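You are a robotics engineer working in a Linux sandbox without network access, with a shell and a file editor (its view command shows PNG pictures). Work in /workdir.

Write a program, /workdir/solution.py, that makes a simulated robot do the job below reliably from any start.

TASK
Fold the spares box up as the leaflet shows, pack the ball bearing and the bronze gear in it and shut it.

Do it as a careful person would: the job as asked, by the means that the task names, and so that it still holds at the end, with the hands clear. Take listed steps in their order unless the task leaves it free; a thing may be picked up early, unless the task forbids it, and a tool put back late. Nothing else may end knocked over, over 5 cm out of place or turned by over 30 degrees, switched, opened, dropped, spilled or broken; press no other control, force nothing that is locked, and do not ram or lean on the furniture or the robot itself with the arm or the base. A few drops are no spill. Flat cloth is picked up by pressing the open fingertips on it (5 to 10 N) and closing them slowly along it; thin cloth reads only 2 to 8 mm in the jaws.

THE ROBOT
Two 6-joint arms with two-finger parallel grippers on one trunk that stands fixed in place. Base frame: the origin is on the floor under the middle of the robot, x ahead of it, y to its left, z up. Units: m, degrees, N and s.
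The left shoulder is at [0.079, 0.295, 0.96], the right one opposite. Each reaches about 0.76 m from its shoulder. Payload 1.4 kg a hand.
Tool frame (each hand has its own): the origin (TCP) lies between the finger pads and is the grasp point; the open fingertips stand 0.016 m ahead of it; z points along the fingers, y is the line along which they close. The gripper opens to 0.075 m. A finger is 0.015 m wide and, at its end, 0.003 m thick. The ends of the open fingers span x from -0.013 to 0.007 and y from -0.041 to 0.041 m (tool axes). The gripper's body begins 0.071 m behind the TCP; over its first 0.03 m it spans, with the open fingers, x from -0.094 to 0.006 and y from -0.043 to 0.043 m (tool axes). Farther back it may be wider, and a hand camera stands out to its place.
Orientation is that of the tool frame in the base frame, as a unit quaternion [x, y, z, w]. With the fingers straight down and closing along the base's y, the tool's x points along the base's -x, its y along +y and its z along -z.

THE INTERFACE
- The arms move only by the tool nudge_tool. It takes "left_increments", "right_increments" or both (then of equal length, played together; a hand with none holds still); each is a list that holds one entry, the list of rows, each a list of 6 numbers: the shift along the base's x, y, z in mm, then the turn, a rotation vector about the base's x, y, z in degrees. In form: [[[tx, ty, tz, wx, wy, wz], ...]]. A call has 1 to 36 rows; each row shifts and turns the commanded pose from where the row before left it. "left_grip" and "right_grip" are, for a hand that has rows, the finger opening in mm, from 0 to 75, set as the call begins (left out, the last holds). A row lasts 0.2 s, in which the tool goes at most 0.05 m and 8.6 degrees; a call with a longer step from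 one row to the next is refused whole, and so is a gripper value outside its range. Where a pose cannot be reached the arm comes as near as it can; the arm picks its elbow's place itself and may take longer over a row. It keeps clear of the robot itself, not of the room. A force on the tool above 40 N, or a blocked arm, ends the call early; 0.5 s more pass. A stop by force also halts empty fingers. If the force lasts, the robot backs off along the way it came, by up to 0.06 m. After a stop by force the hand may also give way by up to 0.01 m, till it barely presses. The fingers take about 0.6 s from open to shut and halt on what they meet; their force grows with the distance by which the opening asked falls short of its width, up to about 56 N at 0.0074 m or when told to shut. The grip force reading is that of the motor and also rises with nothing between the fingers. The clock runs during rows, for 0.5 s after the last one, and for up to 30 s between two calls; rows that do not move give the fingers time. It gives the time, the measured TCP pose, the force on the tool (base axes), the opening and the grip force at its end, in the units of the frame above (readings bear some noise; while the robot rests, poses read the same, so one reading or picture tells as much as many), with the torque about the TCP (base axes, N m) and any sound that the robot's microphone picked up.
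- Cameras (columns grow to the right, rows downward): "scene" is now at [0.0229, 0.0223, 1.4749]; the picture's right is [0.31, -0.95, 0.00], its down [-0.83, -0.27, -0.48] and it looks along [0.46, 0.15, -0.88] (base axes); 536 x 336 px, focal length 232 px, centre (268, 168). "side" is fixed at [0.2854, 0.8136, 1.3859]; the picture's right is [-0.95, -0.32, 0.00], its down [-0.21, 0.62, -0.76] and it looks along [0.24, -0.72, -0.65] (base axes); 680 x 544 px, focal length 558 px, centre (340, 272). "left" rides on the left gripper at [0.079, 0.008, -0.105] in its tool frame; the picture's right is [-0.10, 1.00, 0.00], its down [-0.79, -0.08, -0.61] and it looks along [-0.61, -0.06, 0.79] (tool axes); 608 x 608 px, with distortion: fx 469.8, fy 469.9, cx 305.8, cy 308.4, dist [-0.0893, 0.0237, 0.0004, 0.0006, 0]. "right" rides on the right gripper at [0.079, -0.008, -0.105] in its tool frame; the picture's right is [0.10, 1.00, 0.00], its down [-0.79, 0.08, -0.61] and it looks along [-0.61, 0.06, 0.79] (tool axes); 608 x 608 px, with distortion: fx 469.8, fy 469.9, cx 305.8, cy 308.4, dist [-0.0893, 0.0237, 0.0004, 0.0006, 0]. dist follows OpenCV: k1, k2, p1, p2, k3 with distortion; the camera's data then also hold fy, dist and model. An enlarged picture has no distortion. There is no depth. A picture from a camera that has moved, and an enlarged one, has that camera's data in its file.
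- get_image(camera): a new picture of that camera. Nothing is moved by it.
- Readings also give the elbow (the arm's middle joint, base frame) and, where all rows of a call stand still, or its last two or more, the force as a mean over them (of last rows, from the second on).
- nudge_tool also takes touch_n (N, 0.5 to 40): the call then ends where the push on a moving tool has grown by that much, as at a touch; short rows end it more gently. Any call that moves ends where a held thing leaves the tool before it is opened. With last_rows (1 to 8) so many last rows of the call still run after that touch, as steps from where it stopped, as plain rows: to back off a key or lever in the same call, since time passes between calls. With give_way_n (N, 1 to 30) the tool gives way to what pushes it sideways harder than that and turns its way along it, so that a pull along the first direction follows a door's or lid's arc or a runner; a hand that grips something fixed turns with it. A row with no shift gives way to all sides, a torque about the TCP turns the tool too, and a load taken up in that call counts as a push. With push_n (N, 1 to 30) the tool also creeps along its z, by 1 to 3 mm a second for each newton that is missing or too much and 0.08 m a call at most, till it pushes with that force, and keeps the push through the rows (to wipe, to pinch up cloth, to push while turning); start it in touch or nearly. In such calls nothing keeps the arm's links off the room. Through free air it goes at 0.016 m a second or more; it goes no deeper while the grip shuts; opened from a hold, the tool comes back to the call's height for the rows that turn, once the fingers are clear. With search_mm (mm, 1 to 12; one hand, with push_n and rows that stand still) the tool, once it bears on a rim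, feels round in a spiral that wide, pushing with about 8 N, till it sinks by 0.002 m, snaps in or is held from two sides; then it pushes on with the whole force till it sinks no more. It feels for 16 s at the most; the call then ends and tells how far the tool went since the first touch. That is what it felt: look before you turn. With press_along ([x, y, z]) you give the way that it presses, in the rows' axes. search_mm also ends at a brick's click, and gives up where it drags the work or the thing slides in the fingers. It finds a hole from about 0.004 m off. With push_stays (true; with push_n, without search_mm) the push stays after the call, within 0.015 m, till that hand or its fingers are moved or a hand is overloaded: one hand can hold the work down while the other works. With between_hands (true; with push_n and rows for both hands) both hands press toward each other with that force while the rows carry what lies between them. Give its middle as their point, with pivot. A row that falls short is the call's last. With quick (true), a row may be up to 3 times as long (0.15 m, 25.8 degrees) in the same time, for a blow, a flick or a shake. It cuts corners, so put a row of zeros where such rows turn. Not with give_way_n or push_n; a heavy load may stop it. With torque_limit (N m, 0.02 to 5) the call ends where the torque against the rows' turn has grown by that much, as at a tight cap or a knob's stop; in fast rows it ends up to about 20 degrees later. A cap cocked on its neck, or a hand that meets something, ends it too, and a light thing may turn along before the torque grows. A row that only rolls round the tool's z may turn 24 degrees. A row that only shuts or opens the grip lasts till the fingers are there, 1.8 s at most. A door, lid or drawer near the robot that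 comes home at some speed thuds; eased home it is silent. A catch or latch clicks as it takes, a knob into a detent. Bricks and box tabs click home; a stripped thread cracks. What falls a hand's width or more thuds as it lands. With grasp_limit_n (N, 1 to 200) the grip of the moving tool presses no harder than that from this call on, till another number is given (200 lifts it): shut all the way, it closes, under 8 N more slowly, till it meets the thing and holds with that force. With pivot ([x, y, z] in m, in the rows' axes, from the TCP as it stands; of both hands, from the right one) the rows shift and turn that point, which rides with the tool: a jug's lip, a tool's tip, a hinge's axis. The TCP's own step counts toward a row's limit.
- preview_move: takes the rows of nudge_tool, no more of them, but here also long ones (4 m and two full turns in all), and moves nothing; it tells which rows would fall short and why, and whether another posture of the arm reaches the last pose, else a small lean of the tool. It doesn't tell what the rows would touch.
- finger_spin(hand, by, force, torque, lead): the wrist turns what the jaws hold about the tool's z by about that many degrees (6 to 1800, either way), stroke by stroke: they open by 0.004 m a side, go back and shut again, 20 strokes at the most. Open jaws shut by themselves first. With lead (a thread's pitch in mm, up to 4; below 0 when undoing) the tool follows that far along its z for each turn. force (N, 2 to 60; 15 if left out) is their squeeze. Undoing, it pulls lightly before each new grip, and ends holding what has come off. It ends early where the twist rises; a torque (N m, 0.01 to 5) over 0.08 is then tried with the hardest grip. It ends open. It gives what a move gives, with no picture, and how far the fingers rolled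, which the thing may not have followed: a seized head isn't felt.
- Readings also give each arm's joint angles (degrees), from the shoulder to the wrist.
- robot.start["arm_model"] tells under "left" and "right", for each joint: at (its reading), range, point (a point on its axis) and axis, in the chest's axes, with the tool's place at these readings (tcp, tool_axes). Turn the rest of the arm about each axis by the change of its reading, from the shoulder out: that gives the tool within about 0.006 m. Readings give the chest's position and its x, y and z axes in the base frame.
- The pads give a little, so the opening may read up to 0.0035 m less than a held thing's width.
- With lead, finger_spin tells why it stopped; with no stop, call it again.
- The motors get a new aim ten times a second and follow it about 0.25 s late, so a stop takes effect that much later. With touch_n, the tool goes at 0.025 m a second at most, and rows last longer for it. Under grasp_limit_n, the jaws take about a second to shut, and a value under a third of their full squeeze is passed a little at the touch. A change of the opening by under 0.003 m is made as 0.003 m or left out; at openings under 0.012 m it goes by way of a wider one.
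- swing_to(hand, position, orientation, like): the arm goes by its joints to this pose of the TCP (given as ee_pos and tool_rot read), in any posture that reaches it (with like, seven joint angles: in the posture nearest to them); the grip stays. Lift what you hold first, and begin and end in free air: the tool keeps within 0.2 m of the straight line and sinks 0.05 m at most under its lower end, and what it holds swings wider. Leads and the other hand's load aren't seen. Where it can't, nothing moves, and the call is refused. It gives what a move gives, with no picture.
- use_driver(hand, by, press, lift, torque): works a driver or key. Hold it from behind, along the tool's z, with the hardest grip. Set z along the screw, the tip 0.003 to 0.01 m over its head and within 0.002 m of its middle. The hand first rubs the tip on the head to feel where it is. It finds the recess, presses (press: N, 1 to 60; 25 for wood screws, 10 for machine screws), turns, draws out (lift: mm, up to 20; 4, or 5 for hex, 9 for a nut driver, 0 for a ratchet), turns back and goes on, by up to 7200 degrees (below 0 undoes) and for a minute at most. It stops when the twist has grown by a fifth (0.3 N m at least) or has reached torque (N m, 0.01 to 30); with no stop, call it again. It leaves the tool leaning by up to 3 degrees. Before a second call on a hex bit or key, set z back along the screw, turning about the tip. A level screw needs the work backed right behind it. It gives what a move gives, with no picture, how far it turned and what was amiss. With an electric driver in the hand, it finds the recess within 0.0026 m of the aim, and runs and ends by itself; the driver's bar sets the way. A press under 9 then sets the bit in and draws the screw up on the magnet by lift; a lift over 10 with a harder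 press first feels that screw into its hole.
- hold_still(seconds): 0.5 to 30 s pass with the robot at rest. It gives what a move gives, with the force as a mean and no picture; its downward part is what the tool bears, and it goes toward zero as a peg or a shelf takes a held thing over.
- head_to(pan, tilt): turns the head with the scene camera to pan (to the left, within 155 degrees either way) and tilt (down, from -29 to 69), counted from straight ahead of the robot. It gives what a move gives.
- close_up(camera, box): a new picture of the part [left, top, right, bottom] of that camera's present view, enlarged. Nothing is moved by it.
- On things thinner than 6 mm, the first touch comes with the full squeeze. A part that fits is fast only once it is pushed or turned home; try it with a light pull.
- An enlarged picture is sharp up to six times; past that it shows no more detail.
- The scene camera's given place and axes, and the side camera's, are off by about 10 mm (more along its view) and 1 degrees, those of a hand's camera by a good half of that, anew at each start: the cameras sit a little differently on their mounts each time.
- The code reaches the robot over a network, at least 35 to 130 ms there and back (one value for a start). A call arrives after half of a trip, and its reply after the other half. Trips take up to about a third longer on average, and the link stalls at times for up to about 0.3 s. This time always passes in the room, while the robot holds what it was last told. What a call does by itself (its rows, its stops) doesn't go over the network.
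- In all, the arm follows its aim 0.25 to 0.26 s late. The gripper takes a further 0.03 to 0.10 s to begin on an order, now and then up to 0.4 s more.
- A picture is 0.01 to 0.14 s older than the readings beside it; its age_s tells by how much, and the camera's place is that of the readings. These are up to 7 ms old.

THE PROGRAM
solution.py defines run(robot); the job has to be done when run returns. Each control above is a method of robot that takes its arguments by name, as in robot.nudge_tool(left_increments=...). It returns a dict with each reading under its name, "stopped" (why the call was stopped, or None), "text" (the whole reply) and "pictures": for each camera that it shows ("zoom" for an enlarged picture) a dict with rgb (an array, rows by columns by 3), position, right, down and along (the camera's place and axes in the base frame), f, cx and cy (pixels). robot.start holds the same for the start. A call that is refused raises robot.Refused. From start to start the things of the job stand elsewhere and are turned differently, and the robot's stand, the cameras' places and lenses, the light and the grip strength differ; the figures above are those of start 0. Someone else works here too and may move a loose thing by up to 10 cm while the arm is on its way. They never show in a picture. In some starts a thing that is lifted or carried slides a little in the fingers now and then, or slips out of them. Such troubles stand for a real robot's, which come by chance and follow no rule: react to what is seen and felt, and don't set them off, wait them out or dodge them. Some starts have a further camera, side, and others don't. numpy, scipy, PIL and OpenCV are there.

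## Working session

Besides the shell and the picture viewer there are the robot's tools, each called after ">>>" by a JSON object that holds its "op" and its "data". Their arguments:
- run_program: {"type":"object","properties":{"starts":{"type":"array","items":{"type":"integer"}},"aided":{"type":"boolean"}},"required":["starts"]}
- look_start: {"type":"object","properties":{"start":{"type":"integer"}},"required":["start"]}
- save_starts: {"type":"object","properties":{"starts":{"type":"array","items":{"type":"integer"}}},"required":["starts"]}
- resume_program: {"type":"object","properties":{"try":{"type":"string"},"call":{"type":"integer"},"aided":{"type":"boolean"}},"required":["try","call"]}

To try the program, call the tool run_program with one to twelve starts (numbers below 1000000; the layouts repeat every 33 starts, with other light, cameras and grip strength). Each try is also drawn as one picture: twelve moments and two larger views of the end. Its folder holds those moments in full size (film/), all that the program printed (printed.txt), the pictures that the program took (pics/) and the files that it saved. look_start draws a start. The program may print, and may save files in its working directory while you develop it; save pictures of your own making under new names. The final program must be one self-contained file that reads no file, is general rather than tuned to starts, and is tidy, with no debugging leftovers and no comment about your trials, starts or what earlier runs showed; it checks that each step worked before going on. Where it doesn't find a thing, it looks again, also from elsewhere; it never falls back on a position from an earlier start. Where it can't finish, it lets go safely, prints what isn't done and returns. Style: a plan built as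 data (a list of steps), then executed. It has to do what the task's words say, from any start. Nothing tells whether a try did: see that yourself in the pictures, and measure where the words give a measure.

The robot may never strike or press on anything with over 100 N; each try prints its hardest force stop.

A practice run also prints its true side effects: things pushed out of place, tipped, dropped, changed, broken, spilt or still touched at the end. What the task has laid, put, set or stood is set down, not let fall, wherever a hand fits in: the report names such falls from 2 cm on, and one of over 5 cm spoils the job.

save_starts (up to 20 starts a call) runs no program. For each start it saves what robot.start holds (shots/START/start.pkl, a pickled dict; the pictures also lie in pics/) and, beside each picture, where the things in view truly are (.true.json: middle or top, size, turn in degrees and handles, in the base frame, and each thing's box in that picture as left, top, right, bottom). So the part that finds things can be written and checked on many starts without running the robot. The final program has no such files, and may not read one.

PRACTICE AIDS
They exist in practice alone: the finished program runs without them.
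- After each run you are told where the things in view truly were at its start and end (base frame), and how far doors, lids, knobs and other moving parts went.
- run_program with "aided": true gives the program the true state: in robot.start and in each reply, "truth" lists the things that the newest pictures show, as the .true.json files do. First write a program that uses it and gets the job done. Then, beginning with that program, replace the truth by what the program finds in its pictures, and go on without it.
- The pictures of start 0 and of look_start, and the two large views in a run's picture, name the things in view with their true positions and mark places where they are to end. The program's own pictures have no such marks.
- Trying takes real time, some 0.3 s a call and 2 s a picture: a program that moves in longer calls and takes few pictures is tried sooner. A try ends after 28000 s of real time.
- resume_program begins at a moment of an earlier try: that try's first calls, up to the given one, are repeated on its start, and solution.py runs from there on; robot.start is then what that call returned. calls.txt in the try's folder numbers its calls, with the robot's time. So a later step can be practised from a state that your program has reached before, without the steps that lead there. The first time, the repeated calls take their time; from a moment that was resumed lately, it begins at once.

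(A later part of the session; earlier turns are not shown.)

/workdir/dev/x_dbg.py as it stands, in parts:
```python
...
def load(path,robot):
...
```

```bash
cd /workdir; cat dev/a_head.py dev/d_rig.py dev/e_box.py
```

```text
from contextlib import suppress

import numpy as np
import cv2
from scipy.optimize import least_squares
from scipy.spatial import cKDTree
from scipy.spatial.transform import Rotation

# Lengths are in mm and angles in degrees. The world frame is the base frame with z = 0 on the table.
TABLE = 740.0
EX, EY, EZ = np.eye(3)
HANDS = ("left", "right")


class Failed(Exception):
    """A step could not be done."""


class Slipped(Failed):
    """What the jaws held has left them."""


def vec(*v):
    return np.array(v, float)


def vecs(*parts):
    """Vectors from their parts, which may be arrays."""
    return np.stack(np.broadcast_arrays(*parts), -1).astype(float)


def norm(v):
    return np.sqrt(dot(v, v))


def unit(v):
    return v / norm(v)[..., None]


def dot(a, b):
    return (a * b).sum(-1)


def turned(R, v):
    return (R @ v[..., None])[..., 0]


def inverse(R):
    return np.swapaxes(R, -1, -2)


def rot(v):
    """Rotation matrices of rotation vectors."""
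    v = np.radians(v)
    return Rotation.from_rotvec(v.reshape(-1, 3)).as_matrix().reshape(*v.shape, 3)


def rotvec(R):
    return np.degrees(Rotation.from_matrix(R.reshape(-1, 3, 3)).as_rotvec()).reshape(R.shape[:-1])


def rot_z(a):
    return rot(vecs(0, 0, a))


def sind(a):
    return np.sin(np.radians(a))


def cosd(a):
    return np.cos(np.radians(a))


def wrap(a):
    return (a + 180) % 360 - 180


def to_world(p):
    return np.asarray(p, float) * 1000 - TABLE * EZ


def cross(a, b):
    return a[..., [1, 2, 0]] * b[..., [2, 0, 1]] - a[..., [2, 0, 1]] * b[..., [1, 2, 0]]


# ---------------------------------------------------------------- motion

NO_LOAD = np.zeros(6)
EASE = vec(0.35, 0.1, 0.02, 0)         # what is left of a move's last step after each of its closing rows


def push(force, offset=np.zeros(3)):
    """The load of a force that acts at this offset from the middle of the fingertips."""
    force, offset = np.broadcast_arrays(force, offset)
    return np.concatenate([force, cross(offset, force)], -1)


def hand_axes(fingers, x):
    """Tool axes with the fingers along one direction and the camera's side toward another."""
    z = unit(fingers)
    x = unit(x - z * dot(z, x)[..., None])
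    return np.stack(np.broadcast_arrays(x, cross(z, x), z), -1)


def down(heading, lean=(0, 0, 0)):
    """Fingers down, their broad back toward this heading; lean is the angle and way by which the wrist leans over."""
    return rot(np.cross(EZ, lean)) @ rot_z(heading) @ np.diag([-1.0, 1, -1])


class Rig:
    """Moves the hands along true poses, and takes pictures."""

    def __init__(self, robot):
        self.robot = robot
        self.arms = {side: Arm(robot.start, side) for side in HANDS}
        self.scene = View(robot.start["pictures"]["scene"])
        self.heard = []

    def send(self, commands, grips=None, **options):
        """Play joint commands, given for each hand as lists of equal length."""
        for side, gap in (grips or {}).items():
            self.arms[side].opening = gap
        rows = {side: [] for side in commands}
        for step in zip(*commands.values()):
            starts = [self.arms[side].command for side in commands]
            whole = np.array([self.arms[side].row_to(q) for side, q in zip(commands, step)])
            parts = int(max(np.linalg.norm(whole[:, :3], axis=1).max() / 45, np.linalg.norm(whole[:, 3:], axis=1).max() / 8)) + 1
            for side, q0, q1 in zip(commands, starts, step):
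                self.arms[side].command = q0
                rows[side] += [self.arms[side].row_to(q0 + (q1 - q0) * (i + 1) / parts).tolist() for i in range(parts)]
        for first in range(0, len(rows[side]), 36):
            call = {side + "_increments": [part[first:first + 36]] for side, part in rows.items()}
            call.update({side + "_grip": float(gap) for side, gap in (grips or {}).items()})
            reply = self.robot.nudge_tool(**call, **options)
            self.note(reply)
            for side in commands:
                arm = self.arms[side]; (pc, Rc), (pm, Rm) = arm.chain(arm.command)[:2], arm.chain(arm.q)[:2]
                if DEBUG > 1 and norm(pc - pm) > 40: log('      lag', self.robot.n, side, pc - Rc @ TIP - pm + Rm @ TIP, '%.0f mm %.1f deg' % (norm(pc - Rc @ TIP - pm + Rm @ TIP), norm(rotvec(Rc @ Rm.T))), arm.command - arm.q, arm.force, len(rows[side]))
            short = [line for line in reply["text"].split("\n") if "out of reach" in line]
            if reply["stopped"] or short:
                self.stopped(commands, str(reply["stopped"] or short[0]))

    def stopped(self, moving, reason):
        """A stop puts the commands where the hands are. After a slip the hand that stood still presses on as it did."""
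        slipped = "left the tool" in reason
        before = {side: [arm.command] for side, arm in self.arms.items() if side not in moving and slipped}
        for side, arm in self.arms.items():
            if side in moving or self.reply["stopped"]:
                arm.command, arm.exact = arm.q.copy(), False
                if side not in before:
                    arm.wanted, arm.offset, arm.give, arm.goal = arm.q.copy(), np.zeros(6), np.zeros(6), None
        if before:
            self.send(before)
        raise (Slipped if slipped else Failed)("a move was stopped: " + reason)

    def renew(self, side):
        """Tell the robot outright where a hand in free air is to be, so that its command is known again."""
        arm = self.arms[side]
        p, R = arm.chain(arm.command)[:2]
        self.note(self.robot.swing_to(hand=side, position=((p - R @ TIP + TABLE * EZ) / 1000).tolist(),
                                      orientation=Rotation.from_matrix(R).as_quat().tolist()))
        arm.exact = True

    def note(self, reply):
        for arm in self.arms.values():
            arm.read(reply)
        self.reply = reply

    def move(self, paths, speed=150, grips=None, rest=0, **options):
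        """Lead hands through waypoints (place, axes[, force]) together, at this speed in mm/s."""
        commands = {side: [] for side in paths}
        now = {side: self.arms[side].goal or (*self.arms[side].pose(), NO_LOAD) for side in paths}
        steps = {side: [] for side in paths}
        legs = list(zip(*paths.values()))
        for ways in legs:
            last = ways is legs[-1]
            ways = {side: (*way, NO_LOAD)[:3] for side, way in zip(paths, ways)}
            turns = {side: rotvec(ways[side][1] @ now[side][1].T) for side in paths}
            count = 1 + int(max(max(np.linalg.norm(ways[side][0] - now[side][0]) / (0.2 * speed),
                                    np.linalg.norm(turns[side]) / 7,
                                    np.linalg.norm((ways[side][2] - now[side][2])[:3]) / 4) for side in paths))
            for side in paths:
                (p0, R0, f0), (p1, _, f1) = now[side], ways[side]
                for t in np.r_[np.arange(1, count), count - (EASE if last else EASE[-1:])] / count:
                    q = self.arms[side].solve(p0 + t * (p1 - p0), rot(t * turns[side]) @ R0)
                    if self.arms[side].margin(q) < 1.5:
                        raise Failed(f"the {side} hand cannot reach {np.round(p1)} {np.round(q)}")
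                    steps[side].append((q, f0 + t * (f1 - f0)))
            now = ways
        for side in paths:
            arm = self.arms[side]
            commands[side] = [arm.aim(q, force) for q, force in steps[side]]
            commands[side] += commands[side][-1:] * rest
            arm.goal = now[side]
        self.send(commands, grips, **options)

    def settle(self, side, within=1.2):
        """Correct a hand that is in free air till it reads at its goal. It does not press on where it meets something."""
        arm = self.arms[side]
        arm.learn_sag()
        for _ in range(6):
            miss = arm.pose()[0] - arm.goal[0]
            if norm(miss) < within or arm.force @ unit(miss) > 13:
                break
            q0, q1 = arm.command, arm.correct(arm.solve(*arm.goal[:2]))
            self.send({side: [q0 + (q1 - q0) * t for t in (0.75, 0.93, 1)]})
        arm.wanted, arm.offset = arm.q.copy(), arm.command - arm.q
        if norm(arm.pose()[0] - arm.goal[0]) > 9:
            raise Failed(f"something is in the way of the {side} hand")

    def go(self, side, *ways, speed=150, grip=None, within=None, rest=0, **options):
        self.move({side: list(ways)}, speed, None if grip is None else {side: grip}, rest, **options)
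        if within:
            self.settle(side, within=within)

    def follow(self, side, ways, speed=60, most=8, **options):
        """Lead a hand against a resistance, pushing harder where it stays behind, by up to about this many newtons."""
        for way in ways:
            self.go(side, way, speed=speed, **options)
            self.press_on(side, most)

    def press_on(self, side, most):
        arm = self.arms[side]
        arm.trim = arm.trim + 0.65 * (arm.wanted - arm.q)
        arm.trim *= min(1, 5 * most / norm(arm.chain(arm.q + arm.trim)[0] - arm.chain(arm.q)[0]))

    def travel(self, goals, grips=None):
        """Take hands through free air to these postures, all joints turning evenly."""
        starts = {side: self.arms[side].wanted for side in goals}
        count = 3 + int(max(np.abs(goals[side] - starts[side]).max() for side in goals) / 6)
        commands = {}
        for side, q in goals.items():
            arm = self.arms[side]
            arm.trim, arm.goal = np.zeros(6), (*arm.true_chain(q)[:2], NO_LOAD)
            commands[side] = [arm.aim(starts[side] + t * (q - starts[side]), NO_LOAD)
                              for t in np.r_[np.arange(1, count), count - EASE] / count]
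        self.send(commands, grips)

    def grip(self, side, gap, rows=3, **options):
        self.send({side: [self.arms[side].command] * rows}, {side: gap}, **options)

    def hand_view(self, side):
        """A picture of a hand's camera, placed where the camera truly is."""
        arm = self.arms[side]
        view = View(self.robot.get_image(camera=side)["pictures"][side])
        view.q = arm.joints_of(view)
        view.p, view.R = arm.camera_pose(view.q)
        return view

    def sight(self, side, view, points, ways):
        """Learn the arm's errors from a picture of a known outline."""
        arm = self.arms[side]
        spread = locate_camera(view, points, ways, arm.camera[1].T @ -arm.camera[0])
        if spread is None:
            return False
        spread = 4 * spread + np.diag([0.7 ** 2] * 3 + [0.2 ** 2] * 3)
        arm.sightings.append((view.q, view.p, view.R, np.linalg.cholesky(np.linalg.inv(spread)).T))
        return True

    def sight_fingertips(self, side, views):
        arm = self.arms[side]
        corners = np.array([[6, way * (arm.gap / 2 + 1.4), 0] for way in (-1, 1)])
        offset, turn = arm.mount()
        pixels = find_fingertips(views, views[0].pixels((corners - offset) @ turn))
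        if pixels is not None:
            arm.tips_seen = views[0], corners, pixels
        return pixels is not None


# ---------------------------------------------------------------- the box

def mirrored(half):
    return half + [(-x, y) for x, y in half[::-1]]


# Panels of the flat blank: parent, a point on the crease, the direction away from the crease, and the outline.
PANELS = {
    "base": (None, (0, 0), (1, 0), mirrored([(76.4, -76.5), (76.4, 76.6)])),
    "front wall": ("base", (0, -76.5), (0, -1), mirrored([(78, -76.5), (78, -121.6)])),
    "wall top": ("front wall", (0, -121.6), (0, -1), mirrored([(73.5, -121.6), (73.5, -128.3)])),
    "inner wall": ("wall top", (0, -128.3), (0, -1), mirrored(
        [(73.2, -128.3), (70.6, -170.2), (60, -170.2), (57, -173.2), (27, -173.2), (24, -170.2)])),
    "back wall": ("base", (0, 76.6), (0, 1), mirrored([(76, 76.6), (76, 121.6)])),
    "lid": ("back wall", (0, 121.6), (0, 1), mirrored([(72, 121.6), (72, 264.5)])),
    "lid flap": ("lid", (0, 264.5), (0, 1), mirrored([(66, 264.5), (55.1, 299)])),
}
for hand, way in (("right", 1), ("left", -1)):
    for name, parent, crease, out, shape in (
            ("side", "base", (76.4, 0), (1, 0), [(76.4, -73.2), (121.3, -73.2), (121.3, 73.2), (76.4, 73.2)]),
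            ("front ear", hand + " side", (99.6, -73.2), (0, -1),
             [(79.9, -73.2), (79.9, -130.8), (109.5, -130.8), (119.3, -111), (119.3, -73.2)]),
            ("back ear", hand + " side", (99.6, 73.2), (0, 1),
             [(79.9, 73.2), (79.9, 124.9), (109.3, 124.9), (119.3, 104.9), (119.3, 73.2)]),
            ("lid wing", "lid", (72, 192), (1, 0),
             [(72, 127.6), (81.1, 130.1), (90.1, 137.8), (99.2, 150.4), (108.4, 168), (108.4, 242.7), (72, 256.2)])):
        PANELS[hand + " " + name] = (parent, (way * crease[0], crease[1]), (way * out[0], out[1]),
                                     [(way * x, y) for x, y in shape])


class Box:
    """Where the box lies, and how far each crease is folded."""

    def __init__(self, centre, yaw, angles=None):
        self.centre, self.yaw = vec(centre[0], centre[1], 0), yaw
        self.angles = {name: 0.0 for name in PANELS} | (angles or {})

    def folded(self, angles):
        return Box(self.centre, self.yaw, self.angles | angles)

    def frame(self, name):
        """R, t that take a panel's points from the flat blank to the world."""
        parent, crease, out, _ = PANELS[name]
        if parent is None:
            return rot_z(self.yaw), self.centre
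        R, t = self.frame(parent)
        turn, pivot = rot(self.angles[name] * vec(out[1], -out[0], 0)), vec(*crease, CARD / 2)
        return R @ turn, t + R @ (pivot - turn @ pivot)

    def at(self, name, *p):
        R, t = self.frame(name)
        return R @ vec(*p) + t

    def crease(self, name):
        """Origin and axes of a crease: away from it in the parent's plane, along it, and out of the parent's inner face."""
        parent, crease, out, _ = PANELS[name]
        R, t = self.frame(parent)
        return R @ vec(*crease, CARD / 2) + t, R @ np.array([[out[0], -out[1], 0], [out[1], out[0], 0], [0, 0, 1.0]])

    def panel(self, name):
        """Origin and axes of a panel: away from its crease, along it, and out of its inner face."""
        origin, axes = self.crease(name)
        return origin, axes @ rot(-self.angles[name] * EY)

    def raised_points(self, names):
        """Points all over those of these panels that stand off the table."""
        points = [np.zeros((0, 3))]
        for name in names:
            R, t = self.frame(name)
            points.append(SURFACES[name] @ R.T + t)
        points = np.concatenate(points)
        return points[points[:, 2] > 2 * CARD]


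def surface_points(outline, step=9):
    corners = np.array(outline, float)
    rim = [a + t * (b - a) for a, b in zip(corners, np.roll(corners, -1, 0))
           for t in np.linspace(0, 1, 1 + int(norm(b - a) / 6), endpoint=False)]
    low, high = corners.min(0), corners.max(0)
    inner = [(x, y) for x in np.arange(low[0] + step, high[0], 1.5 * step) for y in np.arange(low[1] + step, high[1], 1.5 * step)
             if cv2.pointPolygonTest(corners.astype(np.float32), (x, y), True) > 4]
    return np.array([(x, y, CARD / 2) for x, y in rim + inner])


def extent(name):
    """A panel's length from its crease, and its two ends along the crease."""
    _, crease, out, outline = PANELS[name]
    corners = np.array(outline) - crease
    along = corners @ [-out[1], out[0]]
    return (corners @ out).max(), along.min(), along.max()


SURFACES = {name: surface_points(panel[3]) for name, panel in PANELS.items()}
THINGS = {"ball bearing": (52, 18), "bronze gear": (54, 16)}       # width and height


def thing_points(name):
    """Points round a thing's upper rim, from the middle of its foot."""
    width, height = THINGS[name]
    turns = np.arange(0, 360, 15)
    return vecs(width / 2 * cosd(turns), width / 2 * sind(turns), height)
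```

```bash
cd /workdir; cat dev/f_plan.py dev/x_dbg.py; cat off.py
```

```text
# ---------------------------------------------------------------- choosing how to hold the hands

# A finger by height over its tip: where its sloping edge lies along the tool's x, and how thick it is.
FIN_HEIGHT, FIN_EDGE, FIN_THICK = np.array([(0, -5.5, 2.5), (16, -20, 6), (26, -30, 8), (36, -40, 12), (56, -62, 21), (71, -95, 27)]).T
FIN_FRONT = 6.5
PARKED = {"left": (vec(290, 330, 190), down(0, (-20, 0, 0))), "right": (vec(290, -330, 190), down(0, (-20, 0, 0)))}
HOLDS = np.array([down(heading, lean * vec(cosd(way), sind(way), 0)) for heading in range(0, 360, 15)
                  for lean in (0, 12, 24, 36, 48) for way in range(0, 360, 30) if lean or not way])

FINGER_SKIN = np.array([(x, way * np.interp(h, FIN_HEIGHT, FIN_THICK), -h) for h in range(0, 56, 3) for way in (-1, 1)
                        for x in np.linspace(FIN_FRONT, np.interp(h, FIN_HEIGHT, FIN_EDGE), 4 + h // 3)], np.float32)


def finger_points(gap=0, step=2):
    """Points along the fingers' edges, from the middle of the fingertips in the tool's axes."""
    h = np.r_[0:30:step, 30:71:5]
    edge, thick = np.interp(h, FIN_HEIGHT, FIN_EDGE), np.interp(h, FIN_HEIGHT, FIN_THICK)
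    return np.concatenate([vecs(x, way * (gap / 2 + thick), -h) for x in (FIN_FRONT, edge) for way in (-1, 1)])


def lowest(R, gap=0):
    """The hand's lowest point, from the middle of the fingertips."""
    points = finger_points(gap) @ inverse(R)
    weight = np.exp(points[..., 2].min(-1, keepdims=True) - points[..., 2]) ** 3
    return (points * weight[..., None]).sum(-2) / weight.sum(-1)[..., None]


def hand_distances(p, R, gap, points):
    """For each pose, how near the fingers and the gripper's body come to these points."""
    X = inverse(R).astype(np.float32) @ points.T.astype(np.float32) - turned(inverse(R), p).astype(np.float32)[..., None]
    x, y, h = X[:, 0], np.abs(X[:, 1]), -X[:, 2]
    body = np.maximum(np.maximum(np.abs(x + 45) - 53, y - 44), np.abs(h - 98) - 27)
    y -= gap / 2
    near = (x < FIN_FRONT + 12) & (y > -12) & (y < 20 + h / 3) & (h > -12) & (h < 83)
    x, y, h, fingers = x[near], y[near], h[near], np.full_like(body, 12)
    fingers[near] = np.max([x - FIN_FRONT, 0.74 * (np.interp(h, FIN_HEIGHT, FIN_EDGE) - x),
                            y - np.interp(h, FIN_HEIGHT, FIN_THICK), -y, -h, h - 71], 0)
    return fingers.min(1), body.min(1)


def rating(marks):
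    return marks.min(0) + 0.1 * marks.mean(0) - 0.1


class Ways:
    """Possible paths of one hand, rated: 1 is ample room everywhere, below 0 won't do.

    A path begins and ends in free air. p, R and load run over the paths and their waypoints; gaps and boxes give
    the opening and the box's state at each waypoint; the fingers may touch the panels named in touched."""

    def __init__(self, arm, scene, p, R, load, gaps, boxes, touched, merit=1, keep=150):
        count, length = p.shape[:2]
        R, load = np.broadcast_to(R, (count, length, 3, 3)), np.broadcast_to(load, (count, length, 6))
        gaps, merit = np.broadcast_to(gaps, length), np.broadcast_to(merit, count)
        index = np.flatnonzero(merit > 0)
        index = index[arm.margin(arm.solve(p[index, length // 2], R[index, length // 2], 1)) > 0]
        q = arm.solve(p[index], R[index], 2)
        forced = q + arm.yielding(q, load[index])
        marks = [merit[index], (np.minimum(arm.margin(q), arm.margin(forced)).min(1) - 4) / 14,
                 (MOST_LAG - arm.lag(q, forced - q).max(1)) / 15]
        marks = np.minimum(marks + [np.full(len(q), 1.3)], 1.3)
        park = arm.solve(*PARKED[arm.side])
        postures = np.concatenate([park + np.c_[[0.4, 0.6, 0.8]] * (q[:, :1] - park), q,
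                                   park + np.c_[[0.8, 0.6, 0.4]] * (q[:, -1:] - park)], 1)
        stages = [(k + 3, gaps[i], scene.obstacles(boxes[i], touched if 0 < k < length - 1 else ()))
                  for k in sorted(range(-3, length + 3), key=lambda k: abs(k - length / 2)) for i in [np.clip(k, 0, length - 1)]]
        order, best = np.argsort(-rating(marks)), np.zeros(0, int)
        for first in range(0, min(len(order), 1200), 200):
            batch = order[first:first + 200]
            bar = np.clip(rating(marks[:, best[-1]]), -0.3, 0.9) if len(best) == keep else -0.3
            for k, gap, obstacles in stages:
                batch = batch[rating(marks[:, batch]) > bar]
                if len(batch):
                    marks[-1, batch] = np.minimum(marks[-1, batch], self.clearance(arm, scene, postures[batch, k], gap, obstacles))
            best = np.r_[best, batch]
            best = best[np.argsort(-rating(marks[:, best]))[:keep]]
            if len(best) == keep and rating(marks[:, best[-1]]) > 0.9:
                break
        self.side, self.index, self.score, self.marks = arm.side, index[best], rating(marks[:, best]), marks.T[best]
        self.p, self.R, self.load = p[self.index], R[self.index], load[self.index]
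        self.balls = arm.balls(*arm.chain(np.concatenate([q[best], forced[best, 1:-1], postures[best][:, [1, 2, -3, -2]]], 1)))

    @staticmethod
    def clearance(arm, scene, q, gap, obstacles):
        p, R, axes, points = arm.true_chain(q)
        balls = arm.balls(p, R, axes, points)
        fingers = finger_points(gap)
        marks = [((balls[..., 2] - RADII).min(1) - 6) / 12, (scene.room(balls) - RADII).min(1) / 20,
                 (p[:, 2] + (R[:, 2] @ fingers[fingers[:, 2] < -20].T).min(1) - 4) / 6]
        for points, finger_room in zip(obstacles, (2.5, -20)):
            if len(points):
                fingers, body = hand_distances(p, R, gap, points)
                rest = cKDTree(points).query(balls[:, 10:], distance_upper_bound=80)[0] - RADII[10:]
                marks += [(fingers - finger_room) / 6, (body - 4) / 10, (rest.min(1) - 8) / 15]
        return np.min(marks, 0)

    def path(self, i):
        return list(zip(self.p[i], self.R[i], self.load[i]))


def best_pair(holder, worker):
    """The best paths of a hand that holds still and one that works: their rating and their numbers."""
    best, length = (-9, 0, 0), holder.p.shape[1]
    still = holder.balls[:, [length - 2, 2 * length - 3]]
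    rooms = cKDTree(still.reshape(-1, 3)).query(worker.balls, distance_upper_bound=130)[0] - RADII
    owner, _, kind = np.nonzero(rooms < 80)
    balls = worker.balls[rooms < 80].astype(np.float32)
    for n, i in enumerate(np.argsort(np.arange(len(holder.score)) % 7, kind="stable")):
        if best[0] > 0.9 or n > 60:
            break
        if holder.score[i] <= best[0]:
            continue
        rest = worker.score[owner] > best[0]
        own, others = still[i].reshape(-1, 3).astype(np.float32), balls[rest]
        squares = dot(own, own)[:, None] + np.einsum("ij,ij->i", others, others) - 2 * own @ others.T
        room = (np.sqrt(np.abs(squares)) - np.tile(RADII, 2).astype(np.float32)[:, None]).min(0) - RADII[kind[rest]]
        score = np.minimum(worker.score, holder.score[i])
        np.minimum.at(score, owner[rest][room < 35], (room[room < 35] - 8) / 20)
        if score.max() > best[0]:
            best = score.max(), i, score.argmax()
    return best


import pickle, copy, os, time
T0=time.time()
np.set_printoptions(precision=1, suppress=True, linewidth=200)
LOG=open('log.txt','w')
def log(*a): print(*a,file=LOG,flush=True)
LOC={'spares box':(0,0),'spares box lid':(0,193.2),'spares box inner wall':(0,-150.8),'spares box front wall':(0,-99.1),'spares box back wall':(0,99.2),'spares box lid flap':(0,282.5),'spares box left side':(-99.2,0),'spares box right side':(99.2,0),'spares box wall top':(0,-125.1),'spares box left back ear':(-99,98.7),'spares box right back ear':(99,98.7),'spares box left front ear':(-99,-101.7),'spares box right front ear':(99,-101.7),'spares box left lid wing':(-89,196.2),'spares box right lid wing':(89,196.2)}
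def truth_flat(truth):
    T={t['name']:t for t in truth}
    A=np.array([complex(*LOC[k]) for k in LOC if k in T]); B=np.array([complex(*T[k]['centre'][:2]) for k in LOC if k in T])*1000
    yaw=np.angle(((B-B.mean())*np.conj(A-A.mean())).sum()); c=B.mean()-A.mean()*np.exp(1j*yaw)
    return vec(c.real,c.imag,0),np.degrees(yaw)
SHORT={'right side':'RS','left side':'LS','right back ear':'RBE','left back ear':'LBE','right front ear':'RFE','left front ear':'LFE','front wall':'FW','wall top':'TOP','inner wall':'IW','back wall':'BW','lid':'LID','lid flap':'FLAP','right lid wing':'RW','left lid wing':'LW'}
class Spy:
    """wraps robot: counts calls, keeps truth"""
    def __init__(s,robot,n=0): s.r=robot; s.start=robot.start; s.n=n; s.T={}; s.take(robot.start)
    def take(s,r):
        s.fresh=set()
        for t in r.get('truth') or []: s.T[t['name']]=t; s.fresh.add(t['name'])
        if 'clock' in r: s.clock=r['clock']
        for l in r['text'].split('\n'):
            if any(w in l.lower() for w in('sound','heard','click','thud','microph')): log('   ##',l)
    def __getattr__(s,name):
        def f(**kw):
            r=getattr(s.r,name)(**kw); s.n+=1; s.take(r)
            if r.get('stopped'): log('   ## STOPPED',r['stopped'])
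            return r
        return f
    def state(s):
        o=[]
        b=s.T.get('spares box')
        if b: o.append('box %s %s%s%s'%(to_world(b['centre']).round().astype(int).tolist(),b['yaw'],' tilt %s'%b['tilt'] if b['tilt'] else '','' if 'spares box' in s.fresh else '?'))
        for k,v in SHORT.items():
            t=s.T.get('spares box '+k)
            if t and abs(t['now'])>0.5: o.append('%s %.0f%s'%(v,t['now'],'' if 'spares box '+k in s.fresh else '?'))
        return ' '.join(o)
def say(rig,tag,*sides,frame=None):
    o=[]
    for h in sides:
        a=rig.arms[h]; p,R=a.pose(); e=p-a.goal[0] if a.goal else p*0
        if frame is not None: p=frame[1].T@(p-frame[0]); e=frame[1].T@e
        o.append('%s p%s e%s F%s g%.1f'%(h[0].upper(),p,e,a.force,a.gap))
    log('%3d %5.1f'%(rig.robot.n,rig.robot.clock),tag,*o,rig.robot.state())
def shot(rig,name,P=None,half=150,cam='side'):
    if P is None: p=rig.robot.get_image(camera=cam)['pictures'][cam]
    else:
        v=rig.side if cam=='side' else rig.scene
        u,w=v.project(P); H,W=v.rgb.shape[:2]; hw=half*v.f[0]/((P-v.p)@v.R[:,2]); hh=hw*H/W
        u=np.clip(u,hw,W-hw); w=np.clip(w,hh,H-hh)
        p=rig.robot.close_up(camera=cam,box=[int(u-hw),int(w-hh),int(u+hw),int(w+hh)])['pictures']['zoom']
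    cv2.imwrite(name+'.png',np.asarray(p['rgb'])[:,:,::-1]); return p
def save(obj,rig,name):
    r=rig.robot; rig.robot=None
    def strip(o): return o
    import io
    class P(pickle.Pickler):
        def reducer_override(s,o):
            if type(o).__name__ in CLASSES and not isinstance(o,type): return (list,(),None,iter(['@',type(o).__name__,o.__dict__]))
            return NotImplemented
    with open(name+'.pkl','wb') as f: P(f).dump((obj,r.n,r.T))
    rig.robot=r; log('== saved',name,'at call',r.n)
CLASSES=('Arm','View','Rig','Box','Job')
def load(path,robot):
    obj,n,T=pickle.load(open(path,'rb')); memo={}
    def fix(o):
        if isinstance(o,list) and len(o)==3 and isinstance(o[0],str) and o[0]=='@':
            if id(o) not in memo:
                c=globals()[o[1]]; x=c.__new__(c); memo[id(o)]=x; x.__dict__.update(fix(o[2]))
            return memo[id(o)]
        if isinstance(o,dict): return {k:fix(v) for k,v in o.items()}
        if isinstance(o,list): return [fix(v) for v in o]
        if isinstance(o,tuple): return tuple(fix(v) for v in o)
        return o
    spy=Spy(robot,n); spy.T={**T,**spy.T}
    return fix(obj),spy
def truth_box(spy,old=None):
    """Box from the newest truth"""
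    T=spy.T; ang={k:T['spares box '+k]['now'] for k in PANELS if 'spares box '+k in T}
    b=Box((0,0),0,ang); A=[];B=[]
    for k in PANELS:
        n='spares box'+('' if k=='base' else ' '+k)
        if n in spy.fresh:
            x,y=LOC[n]; p=b.at(k,x,y,1.5); A.append(complex(*p[:2])); B.append(complex(*T[n]['centre'][:2])*1000)
    A=np.array(A);B=np.array(B)
    if len(A)<4: return old
    yaw=np.angle(((B-B.mean())*np.conj(A-A.mean())).sum()); c=B.mean()-A.mean()*np.exp(1j*yaw)
    return Box((c.real,c.imag),np.degrees(yaw),ang)
class Lab:
    def __init__(s,robot,path):
        s.rig,s.robot=load('/workdir/runs/'+path+'.pkl',robot); s.rig.robot=s.robot; s.k=0
        for a in s.rig.arms.values():
            if a.goal and len(a.goal[2])==3: a.goal=(*a.goal[:2],push(a.goal[2]))
            a.spins=cross(np.eye(3), a.axes[:, None])
            if not hasattr(a,'exact'): a.exact=True
            if not hasattr(a,'trim'): a.trim=np.zeros(6)
            if not hasattr(a,'give'): a.give=np.zeros(6)
            if a.tips_seen: a.tips_seen[0].rgb=a.tips_seen[0].smooth=None
        s.box=getattr(s.rig,'box',None) or Box(s.rig.c,s.rig.yaw)
    def B(s,*p): return s.box.at('base',*p)
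    def D(s,*p): return rot_z(s.box.yaw)@vec(*p)
    def look(s,tag,*h,cam='side',at=(0,0,30),half=190,update=False):
        if cam in('side','scene'): shot(s.rig,'h%02d'%s.k,s.B(*at),half,cam)
        else: cv2.imwrite('h%02d.png'%s.k,np.asarray(s.robot.get_image(camera=cam)['pictures'][cam]['rgb'])[:,:,::-1])
        if cam not in('side','scene'): s.robot.get_image(camera='side')
        say(s.rig,'h%02d '%s.k+tag,*h,frame=(s.box.centre,rot_z(s.box.yaw))); s.k+=1
        if update: s.box=truth_box(s.robot,s.box)
    def save(s,name): s.rig.box=s.box; save(s.rig,s.rig,name)
    def resync(s,n):
        """use an older pickle at a later call: put the commands at known places"""
        s.robot.n=n; r=s.robot.hold_still(seconds=0.5); s.rig.note(r)
        for h,a in s.rig.arms.items():
            p=np.array(r[h+'_ee_pos'])+[0,0,0.005]; r2=s.robot.swing_to(hand=h,position=p.tolist(),orientation=list(r[h+'_tool_rot'])); s.rig.note(r2)
            R=Rotation.from_quat(r[h+'_tool_rot']).as_matrix()
            a.command=a.invert(a.chain,to_world(p)+R@TIP,R)[0]; a.wanted=a.q.copy(); a.offset=a.command-a.q; a.goal=None
        s.robot.get_image(camera='side'); s.box=truth_box(s.robot,s.box)
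def tipforce(arm):
    """force at the tips from joint deflection, assuming a point contact"""
    p,R,axes,points=arm.chain(arm.q); J=cross(axes,p-points); w=1/(STIFFNESS*arm.friction(arm.q))
    return np.linalg.lstsq(J*w[:,None],(arm.command-arm.q-arm.sag)*STIFFNESS*w,rcond=None)[0]
def desc(path):
    p,R=path[len(path)//2][:2]; z=-R[:,2]
    return 'hd%4.0f lean%3.0f az%4.0f'%(np.degrees(np.arctan2(-R[1,0],-R[0,0])),leaning(R),np.degrees(np.arctan2(z[1],z[0])))
def lab(robot,path):
    L=Lab(robot,path); H=Hands(L.rig,L.box); H.spy=L.look
    def see(tag):
        pic=shot(L.rig,'s%04d'%L.robot.n,L.B(0,60,20),270,'scene'); f=set(L.robot.fresh); n=L.robot.n-1
        for cam in ('side','left','right'):
            if sum('spares box '+k in f for k in SHORT)<14 and (cam=='side' or len(f)<8) and cam in L.robot.start.get('pictures',{cam:0})|{'side':0,'left':0,'right':0}: L.robot.get_image(camera=cam); f|=L.robot.fresh
        L.robot.fresh=f; L.box=H.box=truth_box(L.robot,L.box); log(L.robot.n,'%.0f'%L.robot.clock,'w%.0f'%(time.time()-T0),tag,L.robot.state())
        pickle.dump(({k:v for k,v in pic.items() if k!='rgb'},L.box.centre,L.box.yaw,L.box.angles,L.robot.T),open('s%04d.pkl'%n,'wb'))
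        for n in THINGS:
            t=L.robot.T[n]; H.things[n]=to_world(t['centre'])-THINGS[n][1]/2*EZ
    H.see=see
    return L,H,see
DEBUG=0
def why(H,side,path,gaps,boxes,touched):
    """per-stage marks of one path"""
    arm=H.rig.arms[side]; gaps=np.broadcast_to(gaps,len(path))
    for k,((p,R,l),gap,box) in enumerate(zip(path,gaps,boxes)):
        q=arm.solve(p[None],R[None]); P,RR,ax,pts=arm.true_chain(q); balls=arm.balls(P,RR,ax,pts); f=finger_points(gap)
        o=['q',q[0].round(),'table %.0f(%d)'%((balls[0,:,2]-RADII).min(),(balls[0,:,2]-RADII).argmin()),'room %.0f(%d)'%((H.room(balls)[0]-RADII).min(),(H.room(balls)[0]-RADII).argmin()),'fin %.0f'%(P[:,2]+(RR[:,2]@f[f[:,2]<-20].T).min(1))[0]]
        for points in H.obstacles(box,touched if 0<k<len(path)-1 else ()):
            if len(points):
                a,b=hand_distances(P,RR,gap,points); r=cKDTree(points).query(balls[0,10:])[0]-RADII[10:]
                o.append('| f%.0f b%.0f r%.0f(%d)'%(a[0],b[0],r.min(),r.argmin()+10))
        print('  ',k,*o)
def explain(H,fn,n=1):
    old=H.ways
    def ways(side,w,gaps,boxes,touched,**o):
        r=old(side,w,gaps,boxes,touched,**o); print(side,len(r.score),r.score[:3],r.marks[:1]*1.0)
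        if not len(r.score):
            P,R,l=stacked(w); m=np.broadcast_to(o.get('merit',1),len(P)); arm=H.rig.arms[side]; mg=arm.margin(arm.solve(P,R)).min(1)
            i=np.argmax(np.minimum(m,(mg-4)/14)); print('merit',m[i],m.max(),'margin',mg[i],desc(list(zip(P[i],R[i],l[i])))); why(H,side,list(zip(P[i],R[i],l[i])),gaps,boxes,touched)
        for i in range(min(n,len(r.score))): print(desc(r.path(i))); why(H,side,r.path(i),gaps,boxes,touched)
        return r
    H.ways=ways
    try: return fn()
    finally: del H.ways
"""offline: load a saved rig for IK checks"""
import sys,os
os.chdir('/tmp')
src=''.join(open('/workdir/'+f).read() for f in open('/workdir/env.sh').read().split('"')[1].split())
exec(src)
class Dummy:
    start={'text':''}
def rig_of(path):
    return load('/workdir/runs/'+path+'.pkl',Dummy())[0]
def desc(path):
    p,R,_=path[len(path)//2]; z=-R[:,2]
    return 'hd%4.0f lean%3.0f az%4.0f'%(np.degrees(np.arctan2(-R[1,0],-R[0,0])),leaning(R),np.degrees(np.arctan2(z[1],z[0])))
```

```bash
cd /workdir; sed -n 70,84p runs/079_start6/log.txt | cut -c1-300; sed -n '1300,1345p' runs/080_start6/calls.txt | cut -c1-150 | tail -28; python3 -c "
import pickle
for f in ['runs/079_start6/s1320.pkl','runs/079_start6/s1321.pkl','runs/080_start6/s1322.pkl','runs/080_start6/s1323.pkl']:
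    try:
        d=pickle.load(open(f,'rb')); print(f,d[4]['bronze gear'])
    except Exception as e: print(e)
"; ls runs/080_start6 runs/079_start6 | head -90 | tr '\n' ' '
```

```text
take ball bearing right 1.18 hd -15 lean 10 az 165 hd -15 lean 10 az 165
1303 2700 w903 pack box [422, -41, 1] -10.0 RS 90 LS 90 RBE 96? LBE 93 RFE 90? LFE 90? FW 89 TOP 93 IW 86 BW 34 FLAP 63 RW 97 LW 94
take bronze gear right 1.33 hd -15 lean  0 az-180 hd -15 lean  0 az-180
   ## STOPPED stopped in row 5 (right hand): the held thing left the tool; the commanded pose is now the measured one
FAILED ^^^^^^^^^^^^^^^^^^^^^^^^^^^^^^^^^^^^
  File "solution.py", line 501, in stopped
    raise (Slipped if slipped else Failed)("a move was stopped: " + reason)
<run_path>.Slipped: a move was stopped: stopped in row 5 (right hand): the held thing left the tool; the commanded pose is now the measured one

1312 2712.6 h22 f L p[-195.5  342.7  190.8] e[-0.9  0.   0.8] F[0.3 0.6 2. ] g30.0 R p[ -23.8 -365.2   69.7] e[0. 0. 0.] F[0.2 0.4 0.8] g0.0 box [422, -41, 1] -10.0 RS 90 LS 90 RBE 96? LBE 93 RFE 90? LFE 90? FW 89 TOP 93 IW 86 BW 34 FLAP 63 RW 97 LW 94
1322 2724 w932 *packed box [422, -41, 1] -10.0 RS 90 LS 90 RBE 96? LBE 93 RFE 90? LFE 90? FW 89 TOP 93 IW 86 BW 34 FLAP 63 RW 97 LW 94
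== saved packed at call 1322
1323 2724.3 h23 p box [422, -41, 1] -10.0 RS 90 LS 90 RBE 96? LBE 93 RFE 90? LFE 90? FW 89 TOP 93 IW 86 BW 34 FLAP 63 RW 97 LW 94
shut left 1.23 hd  45 lean 46 az  97 hd  50 lean 27 az 108 hd -10 lean 40 az-100
1331 2741.5 h24 push L p[  2.  163.7 117.1] e[ 0.5 -2.4  1.3] F[ 2.1  0.7 -0.4] g0.0 R p[  5.9 -80.   31.6] e[ 5.9  0.9 -0. ] F[-1.4 -1.4  0.7] g0.0 box [422, -41, 1] -10.0 RS 90 LS 90 RBE 96? LBE 93 RFE 90 LFE 90? FW 89 TOP 93 IW 86 BW 54 LID 3 FLAP 63 RW 97 LW 94
1318 2720.6 s nudge_tool
1319 2723.6 s nudge_tool
1320 2724.4 s swing_to
1321 2724.4 s close_up
1322 2724.5 s get_image
1323 2724.5 s close_up
1324 2724.6 s get_image
1325 2724.8 s close_up
1326 2726.2 s nudge_tool
1327 2727.6 s nudge_tool
1328 2729.3 s nudge_tool
1329 2730.7 s nudge_tool
1330 2732.0 s nudge_tool
1331 2733.8 s nudge_tool
1332 2733.8 s close_up
1333 2733.9 s get_image
1334 2733.9 s close_up
1335 2739.2 s nudge_tool
1336 2741.0 s nudge_tool
1337 2742.1 s nudge_tool
1338 2743.3 s nudge_tool
1339 2744.8 s nudge_tool
1340 2748.6 s nudge_tool
1341 2750.3 s nudge_tool
1342 2752.9 s nudge_tool
1343 2753.0 s close_up
1344 2754.9 s nudge_tool
1345 2755.0 s close_up
runs/079_start6/s1320.pkl {'name': 'bronze gear', 'centre': [0.333, -0.394, 0.748], 'size': [0.054, 0.054, 0.016], 'yaw': 32.0, 'tilt': 0, 'foot_top_z': [0.74, 0.756]}
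[Errno 2] No such file or directory: 'runs/079_start6/s1321.pkl'
runs/080_start6/s1322.pkl {'name': 'bronze gear', 'centre': [0.287, -0.326, 0.937], 'size': [0.054, 0.054, 0.016], 'yaw': 47.0, 'tilt': 19, 'foot_top_z': [0.917, 0.957]}
[Errno 2] No such file or directory: 'runs/080_start6/s1323.pkl'
runs/079_start6: calls.txt film film.png flap.pkl h00.png h01.png h02.png h03.png h04.png h05.png h06.png h07.png h08.png h09.png h10.png h11.png h12.png h13.png h14.png h15.png h16.png h17.png h18.png h19.png h20.png h21.png h22.png h23.png h24.png h25.png h26.png h27.png h28.png h29.png h30.png h31.png h32.png h33.png h34.png h35.png h36.png h37.png h38.png h39.png h40.png h41.png h42.png h43.png h44.png log.txt packed.pkl pics printed.txt s0922.pkl s0922.png s0938.pkl s0938.png s0956.pkl s0956.png s0998.pkl s0998.png s1015.pkl s1015.png s1036.pkl s1036.png s1061.pkl s1061.png s1084.pkl s1084.png s1098.pkl s1098.png s1116.pkl s1116.png s1133.pkl s1133.png s1150.pkl s1150.png s1168.pkl s1168.png s1189.pkl s1189.png s1205.pkl s1205.png s1248.pkl s1248.png s1259.pkl s1259.png s1283.pkl s1283.png 
```

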